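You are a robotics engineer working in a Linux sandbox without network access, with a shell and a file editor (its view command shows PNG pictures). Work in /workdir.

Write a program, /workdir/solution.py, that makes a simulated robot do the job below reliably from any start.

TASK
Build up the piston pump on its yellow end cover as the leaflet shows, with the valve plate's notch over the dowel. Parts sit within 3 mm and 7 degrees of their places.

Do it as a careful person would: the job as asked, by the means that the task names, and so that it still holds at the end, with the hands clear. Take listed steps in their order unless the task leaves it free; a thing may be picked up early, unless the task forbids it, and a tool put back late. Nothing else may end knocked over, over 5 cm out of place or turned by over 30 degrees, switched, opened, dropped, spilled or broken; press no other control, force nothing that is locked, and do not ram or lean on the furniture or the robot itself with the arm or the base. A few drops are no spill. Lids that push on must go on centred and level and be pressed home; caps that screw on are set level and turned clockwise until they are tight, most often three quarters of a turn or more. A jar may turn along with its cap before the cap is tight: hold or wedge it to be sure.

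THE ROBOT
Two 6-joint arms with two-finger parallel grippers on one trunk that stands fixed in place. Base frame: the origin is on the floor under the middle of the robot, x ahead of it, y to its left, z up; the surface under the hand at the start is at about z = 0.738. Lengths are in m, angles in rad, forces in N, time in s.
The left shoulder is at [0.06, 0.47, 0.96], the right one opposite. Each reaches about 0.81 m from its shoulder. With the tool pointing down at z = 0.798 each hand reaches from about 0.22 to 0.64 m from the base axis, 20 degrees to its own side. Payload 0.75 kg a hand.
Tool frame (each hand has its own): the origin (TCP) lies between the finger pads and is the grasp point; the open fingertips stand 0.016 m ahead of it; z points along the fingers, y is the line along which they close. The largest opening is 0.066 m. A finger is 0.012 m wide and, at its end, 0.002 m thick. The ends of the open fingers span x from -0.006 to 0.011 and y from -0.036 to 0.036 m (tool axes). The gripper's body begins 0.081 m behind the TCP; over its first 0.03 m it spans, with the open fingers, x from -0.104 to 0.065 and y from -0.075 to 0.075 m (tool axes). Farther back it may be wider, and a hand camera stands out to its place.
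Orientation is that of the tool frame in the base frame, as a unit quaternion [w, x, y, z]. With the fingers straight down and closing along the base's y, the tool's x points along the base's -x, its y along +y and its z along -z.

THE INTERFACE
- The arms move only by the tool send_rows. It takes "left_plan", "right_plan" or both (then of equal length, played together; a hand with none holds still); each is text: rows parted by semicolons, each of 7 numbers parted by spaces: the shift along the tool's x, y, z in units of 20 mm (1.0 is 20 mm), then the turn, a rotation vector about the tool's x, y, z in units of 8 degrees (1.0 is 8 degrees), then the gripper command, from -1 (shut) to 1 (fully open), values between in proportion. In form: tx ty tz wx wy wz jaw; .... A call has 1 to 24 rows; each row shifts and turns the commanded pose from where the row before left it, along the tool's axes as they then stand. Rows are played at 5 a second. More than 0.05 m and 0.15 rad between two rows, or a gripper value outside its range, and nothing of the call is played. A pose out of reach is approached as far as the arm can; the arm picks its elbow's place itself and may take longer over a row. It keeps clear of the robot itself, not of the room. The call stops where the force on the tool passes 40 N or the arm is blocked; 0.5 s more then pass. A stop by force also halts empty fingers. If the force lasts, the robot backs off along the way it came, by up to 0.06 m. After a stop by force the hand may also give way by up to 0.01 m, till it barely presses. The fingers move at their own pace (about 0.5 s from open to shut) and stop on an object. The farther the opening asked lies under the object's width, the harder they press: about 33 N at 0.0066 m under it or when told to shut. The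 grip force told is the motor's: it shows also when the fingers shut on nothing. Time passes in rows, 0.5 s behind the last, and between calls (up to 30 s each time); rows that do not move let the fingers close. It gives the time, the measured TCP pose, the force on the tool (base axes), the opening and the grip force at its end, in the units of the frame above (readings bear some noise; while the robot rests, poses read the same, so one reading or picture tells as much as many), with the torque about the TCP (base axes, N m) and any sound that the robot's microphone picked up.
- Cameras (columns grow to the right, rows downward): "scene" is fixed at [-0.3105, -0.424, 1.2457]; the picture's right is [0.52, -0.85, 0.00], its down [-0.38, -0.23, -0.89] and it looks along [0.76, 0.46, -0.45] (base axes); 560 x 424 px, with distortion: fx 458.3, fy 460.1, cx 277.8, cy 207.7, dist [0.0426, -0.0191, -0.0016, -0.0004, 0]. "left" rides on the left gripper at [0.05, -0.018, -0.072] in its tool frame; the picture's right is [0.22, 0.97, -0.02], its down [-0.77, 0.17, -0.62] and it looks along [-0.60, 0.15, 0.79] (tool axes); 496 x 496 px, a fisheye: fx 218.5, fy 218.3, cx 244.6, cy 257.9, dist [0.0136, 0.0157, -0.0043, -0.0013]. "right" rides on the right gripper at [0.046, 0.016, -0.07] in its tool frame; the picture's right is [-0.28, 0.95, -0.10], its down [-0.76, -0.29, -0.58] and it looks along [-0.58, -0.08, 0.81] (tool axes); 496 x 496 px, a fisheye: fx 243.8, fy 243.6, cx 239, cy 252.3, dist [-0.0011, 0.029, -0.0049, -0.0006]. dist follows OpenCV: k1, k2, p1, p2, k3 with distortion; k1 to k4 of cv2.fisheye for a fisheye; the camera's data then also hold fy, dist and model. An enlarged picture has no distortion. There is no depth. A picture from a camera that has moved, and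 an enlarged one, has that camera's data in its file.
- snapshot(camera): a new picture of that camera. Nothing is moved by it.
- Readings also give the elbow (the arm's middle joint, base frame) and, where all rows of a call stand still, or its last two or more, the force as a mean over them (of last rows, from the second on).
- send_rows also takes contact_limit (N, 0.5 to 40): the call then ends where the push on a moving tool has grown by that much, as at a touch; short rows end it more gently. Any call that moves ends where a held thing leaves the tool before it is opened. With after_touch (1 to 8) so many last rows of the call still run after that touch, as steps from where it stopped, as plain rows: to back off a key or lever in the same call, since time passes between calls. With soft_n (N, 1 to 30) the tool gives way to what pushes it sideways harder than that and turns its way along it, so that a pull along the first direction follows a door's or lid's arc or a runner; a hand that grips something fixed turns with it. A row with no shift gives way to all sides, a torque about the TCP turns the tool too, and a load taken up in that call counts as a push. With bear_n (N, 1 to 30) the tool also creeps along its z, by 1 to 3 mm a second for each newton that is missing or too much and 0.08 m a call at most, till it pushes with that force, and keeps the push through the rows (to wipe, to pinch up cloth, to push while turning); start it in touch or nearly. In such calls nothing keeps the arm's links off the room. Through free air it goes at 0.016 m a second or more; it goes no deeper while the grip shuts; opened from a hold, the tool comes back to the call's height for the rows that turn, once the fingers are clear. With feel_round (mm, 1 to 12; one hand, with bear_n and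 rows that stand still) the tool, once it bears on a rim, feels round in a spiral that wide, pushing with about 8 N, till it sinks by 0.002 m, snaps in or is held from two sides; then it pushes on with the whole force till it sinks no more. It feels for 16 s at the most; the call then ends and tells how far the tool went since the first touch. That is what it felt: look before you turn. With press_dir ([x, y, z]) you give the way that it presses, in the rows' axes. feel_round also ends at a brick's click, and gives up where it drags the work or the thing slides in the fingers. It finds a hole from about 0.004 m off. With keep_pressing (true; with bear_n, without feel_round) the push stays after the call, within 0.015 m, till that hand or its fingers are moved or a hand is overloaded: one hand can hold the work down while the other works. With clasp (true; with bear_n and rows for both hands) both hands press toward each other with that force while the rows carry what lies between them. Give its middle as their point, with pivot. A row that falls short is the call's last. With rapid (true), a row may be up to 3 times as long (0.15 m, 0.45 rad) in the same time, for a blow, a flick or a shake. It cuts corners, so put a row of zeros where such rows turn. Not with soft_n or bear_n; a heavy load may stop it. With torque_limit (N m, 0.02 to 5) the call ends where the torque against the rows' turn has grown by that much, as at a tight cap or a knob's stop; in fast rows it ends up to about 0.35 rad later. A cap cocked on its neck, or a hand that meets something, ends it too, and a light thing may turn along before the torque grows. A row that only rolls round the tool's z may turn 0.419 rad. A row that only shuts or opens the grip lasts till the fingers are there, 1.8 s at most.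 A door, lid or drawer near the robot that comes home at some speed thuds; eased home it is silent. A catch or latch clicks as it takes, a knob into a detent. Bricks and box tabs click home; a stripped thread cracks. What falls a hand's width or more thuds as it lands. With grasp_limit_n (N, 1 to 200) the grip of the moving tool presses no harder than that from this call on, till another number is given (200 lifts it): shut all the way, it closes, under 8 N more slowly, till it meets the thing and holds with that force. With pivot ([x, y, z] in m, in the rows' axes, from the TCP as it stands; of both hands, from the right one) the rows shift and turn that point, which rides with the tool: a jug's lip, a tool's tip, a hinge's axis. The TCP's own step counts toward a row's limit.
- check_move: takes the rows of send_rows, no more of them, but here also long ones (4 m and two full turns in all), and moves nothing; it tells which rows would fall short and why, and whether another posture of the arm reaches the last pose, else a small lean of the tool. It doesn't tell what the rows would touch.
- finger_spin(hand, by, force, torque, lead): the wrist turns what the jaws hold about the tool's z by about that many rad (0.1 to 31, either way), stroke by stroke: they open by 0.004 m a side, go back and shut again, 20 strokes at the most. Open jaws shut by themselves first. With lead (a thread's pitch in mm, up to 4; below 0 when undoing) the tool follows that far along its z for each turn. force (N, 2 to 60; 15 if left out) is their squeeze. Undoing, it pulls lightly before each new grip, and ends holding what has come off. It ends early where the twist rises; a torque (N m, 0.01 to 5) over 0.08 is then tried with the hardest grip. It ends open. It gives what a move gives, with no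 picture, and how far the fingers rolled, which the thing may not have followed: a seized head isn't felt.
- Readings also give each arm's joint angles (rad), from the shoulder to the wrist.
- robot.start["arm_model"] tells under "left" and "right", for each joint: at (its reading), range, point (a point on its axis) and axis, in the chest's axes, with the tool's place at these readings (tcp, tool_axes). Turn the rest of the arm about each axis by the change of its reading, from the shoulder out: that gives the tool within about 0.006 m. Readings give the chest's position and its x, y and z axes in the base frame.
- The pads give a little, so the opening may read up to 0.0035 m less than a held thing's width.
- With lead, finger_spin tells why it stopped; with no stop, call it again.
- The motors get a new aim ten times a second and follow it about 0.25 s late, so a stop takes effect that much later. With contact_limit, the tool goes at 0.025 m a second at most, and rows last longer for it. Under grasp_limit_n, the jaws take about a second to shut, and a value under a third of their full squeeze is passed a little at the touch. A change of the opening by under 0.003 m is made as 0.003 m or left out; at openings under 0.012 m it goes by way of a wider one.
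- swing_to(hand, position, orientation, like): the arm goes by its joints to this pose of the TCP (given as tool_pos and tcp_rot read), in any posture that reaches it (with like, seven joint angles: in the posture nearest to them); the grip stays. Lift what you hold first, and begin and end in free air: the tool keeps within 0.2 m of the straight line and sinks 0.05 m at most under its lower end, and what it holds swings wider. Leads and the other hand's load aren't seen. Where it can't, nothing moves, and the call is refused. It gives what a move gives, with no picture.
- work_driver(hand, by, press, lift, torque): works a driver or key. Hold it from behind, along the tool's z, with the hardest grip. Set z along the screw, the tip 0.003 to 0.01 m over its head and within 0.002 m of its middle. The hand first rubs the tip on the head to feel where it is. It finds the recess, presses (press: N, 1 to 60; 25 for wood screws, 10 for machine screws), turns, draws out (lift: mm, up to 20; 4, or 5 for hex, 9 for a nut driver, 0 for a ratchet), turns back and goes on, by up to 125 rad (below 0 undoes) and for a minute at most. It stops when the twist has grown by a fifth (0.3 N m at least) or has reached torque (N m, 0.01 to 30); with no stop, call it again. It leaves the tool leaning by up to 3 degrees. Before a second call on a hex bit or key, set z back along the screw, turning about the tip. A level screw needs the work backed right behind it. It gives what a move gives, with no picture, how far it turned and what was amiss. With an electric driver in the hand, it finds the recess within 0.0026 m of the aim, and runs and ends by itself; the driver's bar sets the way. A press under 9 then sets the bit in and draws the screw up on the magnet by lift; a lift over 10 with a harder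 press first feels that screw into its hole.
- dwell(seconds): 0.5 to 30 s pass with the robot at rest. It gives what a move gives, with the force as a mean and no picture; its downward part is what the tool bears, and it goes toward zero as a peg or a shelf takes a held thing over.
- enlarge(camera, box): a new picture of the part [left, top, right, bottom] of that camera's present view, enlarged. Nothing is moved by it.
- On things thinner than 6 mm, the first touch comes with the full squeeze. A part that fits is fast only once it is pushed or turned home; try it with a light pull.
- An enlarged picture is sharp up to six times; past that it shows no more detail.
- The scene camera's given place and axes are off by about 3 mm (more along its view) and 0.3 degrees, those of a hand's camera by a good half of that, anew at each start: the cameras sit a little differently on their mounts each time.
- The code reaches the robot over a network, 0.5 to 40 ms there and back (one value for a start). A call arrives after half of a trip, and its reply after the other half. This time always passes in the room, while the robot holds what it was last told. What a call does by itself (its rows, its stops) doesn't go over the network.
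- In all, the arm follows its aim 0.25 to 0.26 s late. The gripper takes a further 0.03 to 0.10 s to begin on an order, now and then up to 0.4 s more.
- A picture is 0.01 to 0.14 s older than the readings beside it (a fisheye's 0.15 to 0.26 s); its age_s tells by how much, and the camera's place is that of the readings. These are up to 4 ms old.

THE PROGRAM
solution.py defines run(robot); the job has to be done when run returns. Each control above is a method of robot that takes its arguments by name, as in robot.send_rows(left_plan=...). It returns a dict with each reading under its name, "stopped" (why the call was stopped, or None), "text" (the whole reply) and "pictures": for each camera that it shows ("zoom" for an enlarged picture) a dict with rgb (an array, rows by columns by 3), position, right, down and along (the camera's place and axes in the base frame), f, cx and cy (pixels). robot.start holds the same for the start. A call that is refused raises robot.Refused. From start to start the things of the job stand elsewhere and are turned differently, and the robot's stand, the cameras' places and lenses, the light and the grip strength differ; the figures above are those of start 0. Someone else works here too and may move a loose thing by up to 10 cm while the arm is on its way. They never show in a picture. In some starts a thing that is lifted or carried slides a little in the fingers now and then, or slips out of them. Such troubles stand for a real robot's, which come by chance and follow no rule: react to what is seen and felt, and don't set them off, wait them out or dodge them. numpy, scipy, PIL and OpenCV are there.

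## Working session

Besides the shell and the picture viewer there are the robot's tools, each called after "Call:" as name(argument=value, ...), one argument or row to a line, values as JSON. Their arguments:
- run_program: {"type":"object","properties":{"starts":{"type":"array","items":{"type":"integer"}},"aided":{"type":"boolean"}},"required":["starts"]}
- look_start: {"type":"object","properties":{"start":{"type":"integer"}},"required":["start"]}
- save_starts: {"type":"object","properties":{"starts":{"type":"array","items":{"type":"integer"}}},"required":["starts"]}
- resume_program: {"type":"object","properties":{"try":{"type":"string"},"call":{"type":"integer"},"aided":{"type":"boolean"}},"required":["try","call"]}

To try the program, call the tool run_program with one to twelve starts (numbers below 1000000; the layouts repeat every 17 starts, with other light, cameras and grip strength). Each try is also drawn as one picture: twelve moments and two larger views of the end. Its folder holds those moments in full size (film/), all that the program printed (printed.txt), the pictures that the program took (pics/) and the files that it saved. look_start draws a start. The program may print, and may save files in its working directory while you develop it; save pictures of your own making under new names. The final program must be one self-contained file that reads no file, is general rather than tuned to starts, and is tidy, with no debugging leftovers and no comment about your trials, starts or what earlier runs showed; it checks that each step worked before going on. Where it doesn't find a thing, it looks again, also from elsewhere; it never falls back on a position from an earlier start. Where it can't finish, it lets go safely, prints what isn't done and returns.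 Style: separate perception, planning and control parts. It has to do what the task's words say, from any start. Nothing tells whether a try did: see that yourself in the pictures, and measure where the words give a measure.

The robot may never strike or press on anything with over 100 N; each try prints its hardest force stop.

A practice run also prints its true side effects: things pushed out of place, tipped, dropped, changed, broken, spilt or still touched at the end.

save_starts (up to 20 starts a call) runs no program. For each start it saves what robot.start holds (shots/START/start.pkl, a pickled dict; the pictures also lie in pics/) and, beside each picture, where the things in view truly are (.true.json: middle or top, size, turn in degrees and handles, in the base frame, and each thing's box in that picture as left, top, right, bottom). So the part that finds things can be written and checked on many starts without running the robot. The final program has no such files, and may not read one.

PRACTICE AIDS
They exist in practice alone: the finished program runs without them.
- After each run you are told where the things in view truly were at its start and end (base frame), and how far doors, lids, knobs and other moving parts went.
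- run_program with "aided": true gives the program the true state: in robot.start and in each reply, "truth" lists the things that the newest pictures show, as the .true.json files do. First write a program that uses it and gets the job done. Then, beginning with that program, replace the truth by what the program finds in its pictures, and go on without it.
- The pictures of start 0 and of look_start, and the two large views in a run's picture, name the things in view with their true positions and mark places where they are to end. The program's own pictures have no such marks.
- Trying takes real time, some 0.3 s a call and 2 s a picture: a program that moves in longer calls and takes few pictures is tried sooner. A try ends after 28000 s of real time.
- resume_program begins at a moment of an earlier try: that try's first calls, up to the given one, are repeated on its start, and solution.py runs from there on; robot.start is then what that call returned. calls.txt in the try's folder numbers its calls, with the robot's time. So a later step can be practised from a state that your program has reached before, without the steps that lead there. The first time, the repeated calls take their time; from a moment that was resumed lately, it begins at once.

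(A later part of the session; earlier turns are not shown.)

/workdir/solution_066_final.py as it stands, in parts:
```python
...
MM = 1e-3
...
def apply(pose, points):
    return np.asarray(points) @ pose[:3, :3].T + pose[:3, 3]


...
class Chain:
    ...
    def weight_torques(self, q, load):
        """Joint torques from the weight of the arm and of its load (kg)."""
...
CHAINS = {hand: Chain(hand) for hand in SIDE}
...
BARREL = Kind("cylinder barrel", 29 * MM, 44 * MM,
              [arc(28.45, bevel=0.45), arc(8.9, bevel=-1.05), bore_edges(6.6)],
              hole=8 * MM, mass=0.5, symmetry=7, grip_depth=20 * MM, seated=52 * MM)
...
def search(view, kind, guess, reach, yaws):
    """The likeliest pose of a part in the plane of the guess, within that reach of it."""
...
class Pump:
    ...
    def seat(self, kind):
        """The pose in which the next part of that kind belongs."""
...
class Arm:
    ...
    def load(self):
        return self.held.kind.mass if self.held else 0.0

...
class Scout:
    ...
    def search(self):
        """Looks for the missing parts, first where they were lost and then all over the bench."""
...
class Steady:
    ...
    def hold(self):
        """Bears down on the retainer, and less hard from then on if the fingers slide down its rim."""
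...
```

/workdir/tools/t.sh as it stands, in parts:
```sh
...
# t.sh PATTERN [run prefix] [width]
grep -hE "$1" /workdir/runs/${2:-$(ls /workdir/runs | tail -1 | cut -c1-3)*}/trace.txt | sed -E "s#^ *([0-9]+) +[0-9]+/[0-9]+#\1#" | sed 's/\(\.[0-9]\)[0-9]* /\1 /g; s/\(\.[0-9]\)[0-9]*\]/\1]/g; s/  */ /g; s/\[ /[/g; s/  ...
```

View /workdir/runs/066_start253/film.png

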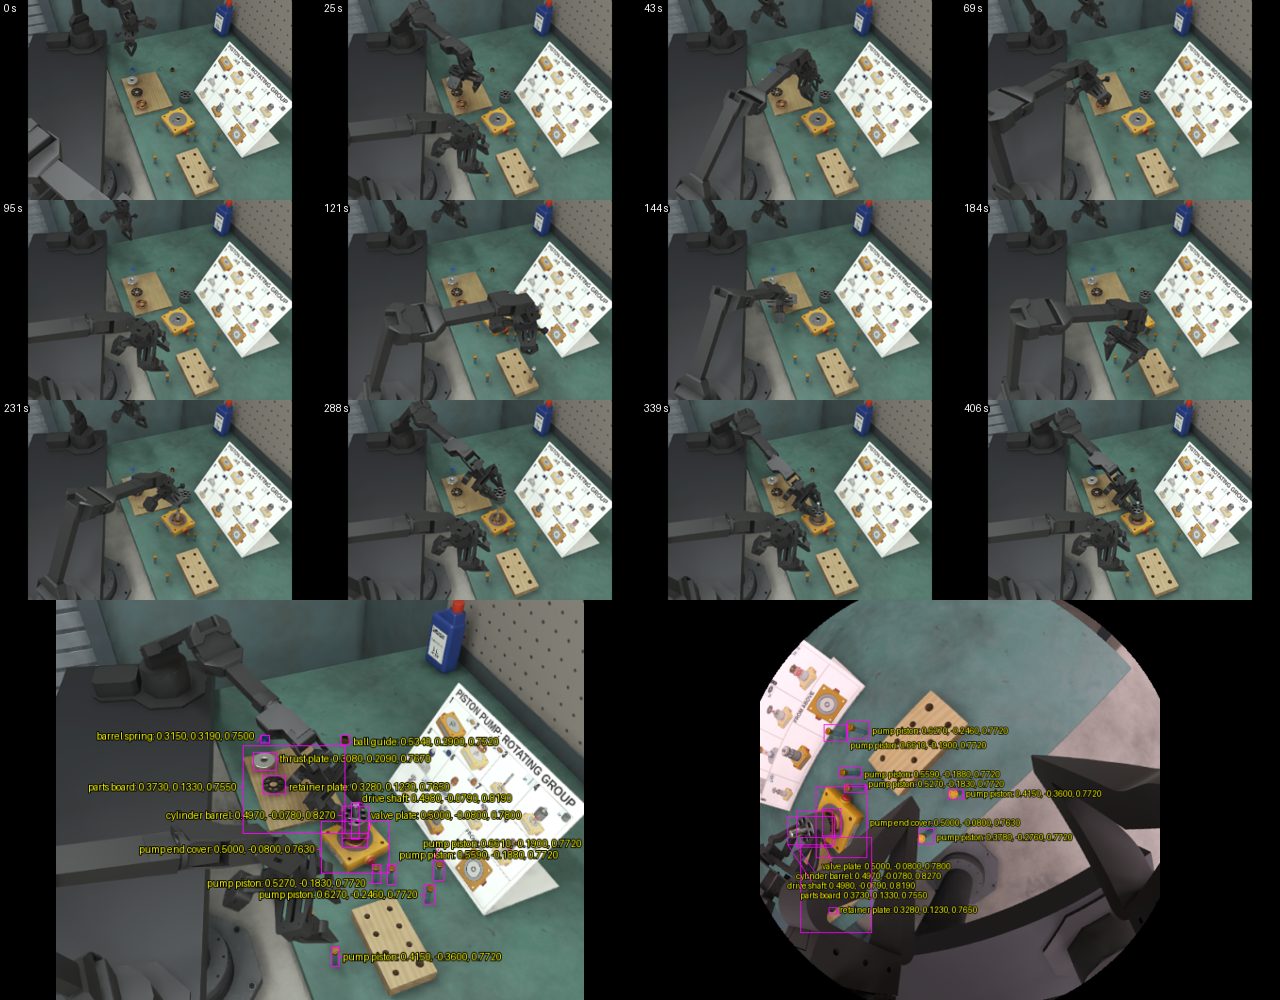

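```bash
cd /workdir; cat > tools/p3.py <<'E'
from tools.ck import *
import re
d='/workdir/runs/066_start253'
L=pickle.load(open(d+'/log.pkl','rb'))
S={e['call']:e for e in L['log'] if e['t']=='send'}
job=ck('066_start253',282);a=job.mover.arms['left'];seat=job.pump.seat(BARREL)
for k in sorted(S):
    if k>=270 and (k<283 or k>310):
        e=S[k];print(k,(apply(e['tool'],a.hold[:3,3])-seat[:3,3])/MM,'aim-q',(e['aim']-e['joints'])*1e3,'ft',e['ft'],'tq %.1f'%a.chain.weight_torques(e['joints'],.5)[1])
print(a.hold[:3,3]/MM)
for d in sorted(glob.glob('/workdir/runs/054_*')+glob.glob('/workdir/runs/06[56]_*')):
    T=open(d+'/trace.txt').read()
    m=re.findall(r'PICK cylinder barrel .*?\] (\w)\w+ lean (\d+) head \S+ -> \S+ cost (\S+)',T)
    k=re.search(r'(\d+) +\S+ +LOWER (\S+) f (\S+) -> (\S+)\n[^\n]*INSERT cyl',T)
    if k:
        e={e['call']:e for e in pickle.load(open(d+'/log.pkl','rb'))['log'] if e['t']=='send'}[int(k[1])]
        print(d[-12:],int(d[-3:])%17,m[-1],k.groups()[1:],'tq %.1f'%CHAINS[e['hand']].weight_torques(e['joints'],.5)[1])
E
python3 -m tools.p3; tail -3 runs/066_start253/calls.txt | cut -c1-200
```

```text
270 [-0.85  0.9  14.84] aim-q [  0.77 -23.46 -31.13   2.24  -7.78  -2.64] ft [-4.7   8.2  -3.7   0.12  0.09  0.01] tq 12.5
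271 [-0.61  0.44  7.6 ] aim-q [  0.31 -24.8  -24.45   2.49 -11.09  -4.75] ft [-3.    5.8  -2.9   0.15  0.08  0.01] tq 12.5
272 [-0.17  0.2   7.14] aim-q [  0.59 -18.1  -31.91   5.46  -8.73  -7.46] ft [-6.2  10.2  -1.3   0.21  0.1   0.02] tq 12.5
273 [-0.11 -0.01  7.16] aim-q [  0.68 -17.41 -26.85   3.03 -12.57  -3.23] ft [-5.6   8.8  -1.2   0.27  0.15  0.06] tq 12.5
274 [ 1.18 -0.51  6.66] aim-q [  1.17 -18.61 -23.21   5.09 -15.54  -4.25] ft [-11.7   15.7    2.7    0.17   0.    -0.01] tq 12.6
275 [ 1.18 -0.51  6.66] aim-q [  2.01 -16.25 -28.58   6.05 -12.45  -5.1 ] ft [-9.   14.7   1.8   0.2   0.02  0.02] tq 12.6
276 [ 1.18 -0.52  6.75] aim-q [  1.8  -17.91 -25.18   5.27 -14.08  -4.24] ft [-9.3  12.4   2.1   0.25  0.04  0.06] tq 12.6
277 [ 1.16 -0.6   6.76] aim-q [  1.79 -17.44 -25.48   5.14 -14.03  -4.08] ft [-8.9  12.9   1.3   0.24  0.03  0.06] tq 12.6
278 [1.36 0.11 6.75] aim-q [ -5.97 -76.38 -18.24   0.1   -9.79  -7.68] ft [  5.4   -6.6  -12.1   -0.05  -0.1   -0.03] tq 12.6
279 [0.26 1.61 6.42] aim-q [ -5.17 -95.89   9.63  -5.58 -11.15   2.06] ft [ 17.9  -23.4  -13.1   -0.01  -0.07   0.  ] tq 12.5
280 [-0.43  2.21  6.85] aim-q [  -6.39 -104.62   -0.99   -1.31   -1.46   -7.5 ] ft [ 14.8  -21.6  -16.9   -0.21  -0.15   0.03] tq 12.5
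281 [-0.59  1.57 15.99] aim-q [   0.38 -109.64   -6.34   -8.51  -21.25   -5.02] ft [ 10.7  -15.1  -17.5   -0.21  -0.1   -0.02] tq 12.5
311 [-1.4   2.6  21.07] aim-q [ -5.67 -73.2  -21.34  -1.79  -6.16 -10.61] ft [ 10.9  -16.4  -15.2   -0.05  -0.01   0.01] tq 12.5
312 [-1.49  2.47 24.34] aim-q [  1.82 -85.91 -15.5   -2.42  -5.93  -7.42] ft [ 13.2  -16.1  -18.8   -0.17  -0.06   0.04] tq 12.6
313 [-1.64  2.56 27.72] aim-q [  1.21 -97.58 -11.12  -0.49  -6.67 -11.19] ft [ 15.1  -20.1  -18.8   -0.26  -0.05   0.03] tq 12.6
315 [-3.18  4.12 26.91] aim-q [0. 0. 0. 0. 0. 0.] ft [ 2.4  -3.4  -2.9   0.04  0.07 -0.01] tq 12.5
316 [-1.67  3.12 33.89] aim-q [ -5.48 -72.37  -6.74  -4.97 -15.85  -6.95] ft [ 10.   -14.6  -12.7    0.08   0.09   0.06] tq 12.6
[14.84  0.39 -0.33]
054_start170 0 ('l', '44', '3.65') ('0.0', '-3.5', '-3.4') tq 11.7
054_start172 2 ('l', '44', '2.38') ('0.3', '-3.6', '-3.2') tq 12.1
054_start173 3 ('l', '27', '0.07') ('0.2', '-3.1', '-2.5') tq 10.9
054_start174 4 ('l', '44', '1.27') ('0.6', '-5.2', '-0.6') tq 11.4
054_start175 5 ('r', '33', '0.53') ('-0.9', '-4.8', '-3.0') tq 11.1
054_start176 6 ('l', '39', '0.72') ('0.6', '-4.1', '-2.1') tq 11.2
054_start179 9 ('l', '39', '1.67') ('0.4', '-5.7', '-4.2') tq 11.7
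054_start180 10 ('l', '44', '1.64') ('0.3', '-4.4', '-3.3') tq 11.6
054_start181 11 ('l', '44', '1.71') ('0.8', '-2.7', '-4.1') tq 11.6
054_start182 12 ('r', '33', '0.81') ('-0.7', '-5.4', '-2.6') tq 11.3
054_start183 13 ('l', '27', '0.10') ('-1.0', '-6.6', '4.1') tq 10.6
054_start184 14 ('r', '27', '0.13') ('0.8', '-2.5', '-2.7') tq 10.7
065_start231 10 ('l', '44', '1.60') ('0.8', '-5.5', '1.6') tq 11.7
065_start232 11 ('l', '44', '1.63') ('0.6', '-5.1', '-3.6') tq 11.6
065_start233 12 ('r', '33', '0.80') ('0.4', '-4.0', '-3.1') tq 11.3
065_start234 13 ('l', '27', '0.10') ('-0.3', '-4.2', '-2.7') tq 10.5
065_start235 14 ('r', '27', '0.14') ('0.6', '-3.2', '-2.4') tq 10.9
065_start236 15 ('l', '44', '4.42') ('-0.2', '-6.4', '-3.0') tq 12.5
065_start237 16 ('l', '44', '3.26') ('-0.5', '-4.6', '-2.3') tq 12.5
065_start238 0 ('l', '44', '3.62') ('0.7', '-4.5', '-1.9') tq 11.6
065_start242 4 ('l', '44', '1.24') ('0.1', '-5.8', '-4.0') tq 11.4
065_start243 5 ('r', '33', '0.65') ('-0.2', '-5.0', '-3.7') tq 11.1
065_start247 9 ('l', '39', '1.84') ('0.4', '-3.5', '-3.7') tq 11.7
065_start248 10 ('l', '44', '1.65') ('0.6', '-2.8', '-0.8') tq 11.7
066_start239 1 ('l', '44', '2.21') ('-1.0', '-3.5', '-2.8') tq 12.0
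066_start240 2 ('l', '44', '2.49') ('0.3', '-7.3', '-0.2') tq 12.1
066_start241 3 ('l', '27', '0.08') ('0.1', '-5.2', '-3.6') tq 10.8
066_start244 6 ('l', '39', '0.68') ('1.1', '-3.6', '-0.3') tq 11.2
066_start245 7 ('l', '49', '4.35') ('0.2', '-13.3', '0.5') tq 12.6
066_start246 8 ('l', '44', '3.11') ('0.8', '-3.2', '-0.8') tq 12.4
066_start247 9 ('l', '39', '1.68') ('0.7', '-4.1', '-2.6') tq 11.7
066_start249 11 ('l', '39', '1.64') ('0.3', '-4.2', '-2.8') tq 11.7
066_start250 12 ('r', '33', '0.14') ('-0.0', '-3.5', '-2.8') tq 10.7
066_start251 13 ('l', '27', '0.10') ('0.1', '-4.3', '-3.5') tq 10.6
066_start254 16 ('l', '44', '0.81') ('0.6', '-4.5', '-8.1') tq 11.2
315 401.1 s send_rows
316 403.4 s send_rows
317 405.5 s send_rows
```

```bash
cd /workdir; grep -n -B42 -A3 "TROUBLE stopped" runs/066_start250/trace.txt | sed -E "s#^[0-9]+[-:] *([0-9]+) +[0-9]+/[0-9]+#\1#" | grep -v "rec end\|fit \|REPLY\|CHECKPOINT\|follow" | cut -c1-125; echo ....; awk '/PICK piston/{n++} n>=1' runs/066_start250/trace.txt | grep -E "PICK|PRESS|SITS|TROUBLE|ENTER|SETDOWN" | sed -E "s#^ *([0-9]+) +[0-9]+/[0-9]+#\1#" | awk '/SITS retainer/{f=1} f' | head -34 | cut -c1-110
```

```text
784     bear r 19.9 875.8813833920689 [0.61 0.28 4.76] 28.5
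785     bear r 22.5 875.6493772819907 [0.43 0.21 4.71] 29.8
786     bear r 0.0 876.5365931610291 [-0.23  0.36  0.89] 1.6
786   PRESS left 16.5 force 24.0 [ 0.04  0.64 17.42]
787     bear l 0.0 836.3343784380023 [-0.27  0.38 -0.08] -0.8
788     open 66.0 -> 65.9
792     open 66.0 -> 65.9
795   ROTOR right True [ 2.02 -0.73 76.85] 173.6
797 SITS piston [ 2.41 -0.16 14.12] -0.0
799     open 0.0 -> 0.0
800     open 50.0 -> 56.9
801     bear l 6.0 836.3157081293496 [ 0.13 -0.39 -0.27] 11.3
801 STEADY -104 68 F6 [-5.9   5.7  11.3  -0.08 -0.08  0.04]
802     step [0.52 0.52 1.59] [ 0.11 -0.06 -0.04] f -0.1
803     step [0.11 0.2  0.26] [-0.33  0.37  0.04] f 2.3
804     step [-1.03  0.25 -0.89] [-0.32  0.44  0.02] f 1.1
805     step [-1.21  0.31 -1.1 ] [-0.29  0.49 -0.02] f 2.0
805   APPROACH [-1.21  0.31 -0.1 ]
806     bear r 0.0 877.2439804799169 [-0.43 -0.54  3.97] 0.1
807     bear r 2.2 876.4099324488708 [0.8  0.66 4.15] 7.8
808     bear r 4.5 876.0813959646796 [1.03 0.88 4.63] 12.5
809     bear r 7.1 875.894727992294 [1.23 1.07 4.76] 15.7
810     bear r 9.7 875.7037625580028 [1.37 1.07 4.76] 18.2
811     bear r 12.4 875.3955961651276 [1.1  0.58 4.63] 20.1
812     bear r 14.9 875.2178408558362 [0.9  0.49 4.78] 21.8
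813     bear r 17.6 874.7417240141988 [0.79 0.55 4.48] 26.4
814     bear r 20.1 874.421752250631 [0.62 0.51 4.63] 28.5
815     bear r 22.7 873.814688218079 [-0.11 -0.1   4.34] 29.4
816     bear r 25.1 859.9947857894144 [-4.22  0.3  -8.85] 24.1
817     bear r 20.1 859.8118466790384 [-6.6   0.84  3.06] 31.5
818     bear r 21.8 859.7910894113717 [-8.46  0.68  3.04] 33.1
819     bear r 23.4 859.6995394550428 [-9.78  0.69  2.95] 34.8
820 TROUBLE stopped in row 1 (right hand): the force on the tool passed its limit at 40 N (the readings are from after the st
820 RECOVER
822 RESTATE right [0.51 0.34 0.09]
....
```

```bash
cd /workdir; grep -E "PICK|PRESS|SITS|TROUBLE|ENTER|SETDOWN|ROTOR|HELD|SWING|rec cyl" runs/066_start250/trace.txt | sed -E "s#^ *([0-9]+) +[0-9]+/[0-9]+#\1#" | awk '/SITS retainer/{f=1} f' | head -62 | cut -c1-105; sed -n '/def route/,$p' src/50_planning.py; sed -n 1,30p src/10_geometry.py
```

```text
478 SITS retainer plate [-0.24 -0.16 -0.02] 0.9
481   ROTOR left True [ 1.63 -2.04 77.  ] -90.5
483 PICK piston [ 524.28 -133.72  786.61] right lean 27 head 61 -> 70 cost 0.06 real 912 cpu 32
507   HELD piston True [-0. -0. -0.] [ 0.96 -0.   -0.47] tilt 0.1 M 0.05
509   ROTOR right True [ 2.44 -1.99 76.9 ] 169.8
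512   HELD piston True [-0.01 -0.   -0.  ] [-0.01 -0.05  0.1 ] tilt 0.2 M 0.06
513   ROTOR right True [ 2.45 -1.43 76.9 ] 169.7
528 ENTER True
539   PRESS left -0.6 force 12.0 [-0.58 -0.54 -1.19]
540   HELD piston True [0.   0.02 0.  ] [  5.76  -0.23 -11.3 ] tilt 0.4 M 0.09
559   PRESS left 25.0 force 20.0 [-3.8   3.04 26.26]
568   ROTOR right True [ 1.81 -1.36 76.91] 170.9
571 SITS piston [-1.98  1.97 22.97] 0.0
571 TROUBLE the piston has not come to rest in its place
589   ROTOR left True [ 2.1  -1.43 77.03] 170.9
592 PICK piston [442.75 -78.71 869.04] right lean 27 head 71 -> 80 cost 0.10 real 1755 cpu 35
619   HELD piston True [-0.02  0.03 -0.01] [ 1.08 -0.29  0.07] tilt 0.2 M 0.09
621   ROTOR right True [ 2.42 -1.47 76.94] 172.9
624   HELD piston True [-0.02  0.03 -0.01] [ 0.04  0.04 -0.14] tilt 0.3 M 0.09
625   ROTOR right True [ 2.08 -1.87 76.94] 173.2
641   HELD piston True [-0.01  0.04 -0.01] [-0.04 -0.01 -0.02] tilt 1.6 M 0.10
641 ENTER False
653   HELD piston True [-0.01  0.04 -0.01] [ 0.02  0.01 -0.03] tilt 0.2 M 0.09
654 SWING None [-2.83  7.9  -1.49]
659   HELD piston True [ 0.01 -0.05  0.01] [ 0.4   0.11 -0.83] tilt 0.3 M 0.06
661   ROTOR right True [ 2.39 -1.48 76.89] 172.9
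665   HELD piston True [ 0.01 -0.05  0.01] [ 0.03  0.   -0.04] tilt 0.1 M 0.05
666   ROTOR right True [ 2.42 -1.26 76.89] 172.3
677 ENTER True
688   PRESS left -7.6 force 12.0 [-0.41 -3.44 -7.16]
689   HELD piston True [-0.01  0.   -0.  ] [ 0.03 -1.21 -6.31] tilt 1.1 M 0.01
725   PRESS left 16.2 force 20.0 [-0.69  0.79 16.56]
735   ROTOR right True [ 2.38 -1.36 76.86] 173.9
738 SITS piston [ 3.95  2.16 14.57] -0.0
756   PRESS left 17.3 force 20.0 [ 0.87  0.14 18.28]
765   ROTOR right True [ 2.31 -0.95 76.89] 173.9
768 SITS piston [ 3.5   0.78 14.24] 0.0
786   PRESS left 16.5 force 24.0 [ 0.04  0.64 17.42]
795   ROTOR right True [ 2.02 -0.73 76.85] 173.6
797 SITS piston [ 2.41 -0.16 14.12] -0.0
820 TROUBLE stopped in row 1 (right hand): the force on the tool passed its limit at 40 N (the readings a
846   ROTOR left True [-1.38 -0.49 76.71] 172.0
864   PRESS left -3.2 force 20.0 [ 3.79 -1.07  0.06]
873   ROTOR right True [-1.08 -0.51 76.72] 171.6
874 SITS piston [-0.06  0.56 -1.09] 0.0
880   ROTOR left True [ 0.15 -1.81 76.72] 143.2
886   ROTOR left True [-0.05 -1.6  76.72] 117.5
886 PICK piston [ 502.71 -198.97  786.7 ] right lean 27 head 66 -> 81 cost 0.28 real 4531 cpu 46
909   HELD piston True [-0.01 -0.   -0.01] [ 1.32 -0.08 -0.83] tilt 0.2 M 0.09
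911   ROTOR right True [ 0.16 -0.95 76.7 ] 119.1
915   HELD piston True [-0.01  0.   -0.01] [-0.06 -0.04  0.17] tilt 0.1 M 0.06
916   ROTOR right True [ 0.35 -1.05 76.7 ] 119.9
927 ENTER True
936   PRESS left -3.8 force 12.0 [-0.32 -0.5  -4.35]
937   HELD piston True [-0.01  0.02 -0.01] [-0.   -0.   -0.18] tilt 0.4 M 0.10
960   PRESS left 0.4 force 20.0 [-0.08 -0.29  1.72]
970   ROTOR right True [ 0.07 -0.88 76.68] 119.6
971 SITS piston [ 0.87 -0.17 -1.1 ] 0.0
977   ROTOR left True [-0.49 -0.43 76.68] 94.9
983   ROTOR left True [-1.53 -1.26 76.68] 68.6
983 PICK piston [ 345.68 -156.29  786.36] right lean 27 head 93 -> 81 cost 0.40 real 5370 cpu 51
1006   HELD piston True [-0.01  0.   -0.  ] [ 0.65 -0.07 -0.37] tilt 0.2 M 0.06
    def route(self, hand, start, end, points, solids):
        """Legs from start to end: up, across as low as is safe, and down."""
        best_room, legs = -np.inf, None
        if level_distance(start, end) > 0.06:
            solids = [*solids, *ROBOT_BODY, Solid(upright((self.calibration.table + 0.05) * UP), 0.2, 2.0)]
        for cruise in min(start[2, 3], end[2, 3]) + np.arange(0, 0.3, 0.015):
            first, last = (self.within_reach(hand, shifted(tool, (cruise - tool[2, 3]) * UP))
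                           if cruise > tool[2, 3] + 3 * MM else tool for tool in (start, end))
            across = [self.within_bend(hand, tool) for tool in self.sweep(hand, first, last)]
            wanted = min(0.018, 0.005 + 0.002 * len(across))
            room = np.inf
            for tool in across:
                room = min(room, clearance(tool, points, solids))
                if room <= best_room:
                    break
            if room > best_room:
                best_room = room
                legs = [leg for leg in (straight(start, first), across, straight(last, end)) if leg]
            if room > wanted:
                break
        return legs


def straight(start, end):
    """Poses on the straight way between two poses; none if they are the same."""
    motion = to_motion(inverse(start) @ end)
    if norm(motion) < 1e-9:
        return []
    count = int(max(norm(motion[:3]) / 0.01, norm(motion[3:]) / 0.08)) + 2
    return [start @ to_pose(share * motion) for share in np.linspace(0, 1, count)]
"""Build up the rotating group of an axial piston pump on its end cover.

The parts go on in the leaflet's order: valve plate, drive shaft, cylinder barrel, spring, ball
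guide, retainer plate, seven pistons, thrust plate.

Geometry     rigid motions, the arms' kinematics and the shapes of the hand and the parts.
Perception   finds parts by fitting their edges in the hand cameras' pictures, and learns from
             the same fits how far the hands truly lie from their readings.
Planning     chooses hands, grips and paths that are within reach and clear of everything.
Control      drives the soft arms along those paths and closes the loop on their readings.
Job          looks, picks, fits and checks, one part after the other.
"""
import functools
import heapq
import itertools
from copy import copy
from dataclasses import dataclass, replace

import cv2
import numpy as np
from scipy.spatial.transform import Rotation

# ------------------------------------------------------------------------------------------------
# Geometry
# ------------------------------------------------------------------------------------------------

MM = 1e-3
DEG = np.pi / 180
TURN = 2 * np.pi
UP = np.array([0.0, 0.0, 1.0])
```

```bash
cd /workdir && ls && cat src/76_fitter.py
```

```text
dev
exp
pics
runs
shots
solution.py
solution_056.py
solution_060.py
solution_065_final.py
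solution_066_final.py
src
start0
tools
v


class Fitter:
    """Puts held parts on the pump and sees them home."""

    def __init__(self, pump, mover, steady):
        self.pump, self.bench, self.mover, self.steady = pump, pump.bench, mover, steady

    def _check_hold(self, arm):
        arm.settle()
        Handler.check_grip(arm)
        if not self.bench.observe_held(arm):
            raise Failed(f"the {arm.held.kind.name} cannot be made out in the fingers")

    def _look_at_guides(self, arm, kind):
        """Measures what a part has to be lined up with; tells whether any of it was seen."""
        seen = [self.bench.observe(arm, guide) for guide in self.pump.guides(kind)]
        if kind is PISTON:
            return self.bench.observe_rotor(arm) or self.steady.present and self.bench.observe_rotor(self.steady.arm)
        return any(seen)

    def _seated(self, arm, heading, height=0.0):
        """The tool pose in which the held part is that far over its seat."""
        kind = arm.held.kind
        return shifted(arm.placing(self.pump.seat(kind), heading, kind.symmetry), height * UP)

    def _line_up(self, arm, heading):
        """Brings the held part over its seat, by way of a place from where the camera sees past it."""
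        kind, pump = arm.held.kind, self.pump
        over = self._seated(arm, heading, pump.hover(kind) + 4 * MM)
        sight = apply(over, arm.hold[:3, 3]) - apply(over, self.bench.calibration.mount(arm.hand)[:3, 3])
        shadow = max(kind.radius + sight @ direction(heading), 0) * kind.height / -sight[2]
        aside = pump.part(COVER).top - pump.seat(kind)[:3, 3] - (0.032 + kind.radius + shadow) * direction(heading)
        self.mover.travel(arm, shifted(over, aside * [1, 1, 0]), 0.7)
        if kind is PISTON:
            self.steady.hold()
        self._check_hold(arm)
        if not self._look_at_guides(arm, kind):
            raise Failed("the pump is not where it was")
        arm.follow(straight(arm.tool, self._seated(arm, heading, pump.hover(kind))), 0.4)
        self._check_hold(arm)
        if kind is PISTON:
            self.bench.observe_rotor(arm)

    def _show_piston(self, arm, heading):
        """Holds the piston before the steadying hand's camera, as its own sees it only end on."""
        watcher, slant = self.steady.arm, self.steady.lean + 12 * DEG
        place = watcher.camera[:3, 3] + 0.135 * (np.sin(slant) * direction(self.steady.heading) - np.cos(slant) * UP)
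        self.mover.travel(arm, arm.placing(upright(place), heading, 0), 0.7)
        self._check_hold(arm)
        self.bench.observe_swing(arm, watcher)

    @staticmethod
    def _rounds(kind):
        """For each round, where a part is tried in turn, in mm outward from the shoulder and across.

        An arm that bears down slides outward. A slender part, which may hang askew, is tried all round.
        """
        middle = np.array([-0.5, 0, 0])
        ring = [middle + 2.2 * direction(sixth * TURN / 6) for sixth in (3, 1, 5, 2, 4, 0)]
        if kind is PISTON:
            return [[aim] for aim in (middle, middle, middle, *ring)]
        return 2 * [[middle, *ring] if kind is SHAFT else [(-0.7, 0, 0), (-1.2, 0.8, 0), (-1.2, -0.8, 0), (-2, 0, 0)]]

    def _enter(self, arm, heading, aim):
        """Lowers the held part onto what guides it; tells whether it went on."""
        kind = arm.held.kind
        mouth, bite = self._seated(arm, heading, self.pump.entry(kind)), (7.5 if kind is PISTON else 5.5) * MM
        goal = shifted(mouth, rot_z(arm.chain.bearing(mouth[:3, 3])) @ aim * MM)
        arm.approach(shifted(goal, 2 * MM * UP), arm.foot, self.pump.leeway(kind))
        if (arm.lower(shifted(goal, -bite * UP), arm.foot, 4 * MM, 5.0) < 3.6 * MM
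                and (kind is not VALVE or norm(arm.miss(mouth, arm.foot)[:2]) < 2.2 * MM)):
            return True
        arm.lift(0.011, arm.foot, 0.011)
        self._check_hold(arm)
        return False

    def _sink(self, arm, heading):
        """Takes an entered part down to where it is let go.

        A piston's tip only has to find the bore. The thrust plate sets the leaning shaft upright on its way.
        """
        kind = arm.held.kind
        goal = self._seated(arm, heading, self.pump.release(kind))
        if kind is PISTON:
            return arm.press(goal, arm.hold[:3, 3], 12.0) < 8.9 * MM and self.bench.observe_held(arm)
        if kind is THRUST:
            goal = shifted(goal, -self.pump.runout())
        down = arm.lower(goal, arm.foot, 0.013) < 5 * MM
        if down and kind is THRUST:
            arm.shove(goal, arm.foot)
        return down

    def insert(self, arm, heading):
        """Lines the held part up and lowers it as far as the fingers can."""
        kind = arm.held.kind
        for aims in self._rounds(kind):
            self._line_up(arm, heading)
            if any(self._enter(arm, heading, aim) for aim in aims) and self._sink(arm, heading):
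                return
            below = -arm.miss(self._seated(arm, heading, self.pump.hover(kind)), arm.foot)[2]
            arm.lift(below, arm.foot, max(below - 8 * MM, 0))
            if kind is PISTON:
                self.steady.relax()
                self._show_piston(arm, heading)
        raise Failed(f"the {kind.name} does not go in")

    def _press_piston(self, piston, plan, force):
        """Pushes a piston home with the tips of the closed fingers."""
        arm, height = self.mover.arms[plan.hand], self.pump.height_of(piston)
        spot = piston.top - height * UP - 2 * MM * direction(plan.place_heading)
        goal = shifted(grip_pose(1.5 * MM, plan.place_heading, min(plan.lean, 48 * DEG)), spot)
        point = apply(inverse(goal), spot)
        self.mover.travel(arm, shifted(goal, (height + 0.014) * UP), 0.6)
        arm.set_opening(0.0)
        self.steady.hold()
        arm.approach(shifted(goal, (height + 5 * MM) * UP), point, 2 * MM)
        arm.press(goal, point, force)
        self.steady.relax()

    def inspect(self, thing, plan):
        """Looks where a part has come to rest over its seat; tells whether it is there."""
        arm, kind, seen = self.mover.arms[plan.hand], thing.kind, False
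        seat = self.pump.seat(kind)[:3, 3]
        spin = wrap(plan.place_heading - arm.chain.bearing(seat)) * -SIDE[arm.hand]
        for back, side in ((0.05, 0.0), (0.035, 1.0), (0.035, -1.0)):
            self.mover.look_from(arm, seat - back * direction(plan.place_heading + side), 0.25, spin, 38 * DEG)
            self._look_at_guides(arm, kind)
            if self.bench.find_over(arm, thing, self.pump.seat(kind), self.pump.hover(kind) - 0.014):
                if seen or kind is PISTON or self.pump.is_home(thing):
                    return True
                seen = True
        return seen

    def finish(self, thing, plan):
        """Sees a part that rests over its seat home."""
        for force in (20.0, 20.0, 24.0, 28.0):
            if thing.kind is PISTON:
                self._press_piston(thing, plan, force)
            if not self.inspect(thing, plan):
                self.bench.lose(thing)
                raise Failed(f"the {thing.kind.name} is not to be seen on the pump")
            if self.pump.is_home(thing):
                self.pump.accept(thing)
                return
            if not self.pump.is_started(thing):
                break
        raise Failed(f"the {thing.kind.name} has not come to rest in its place")
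```

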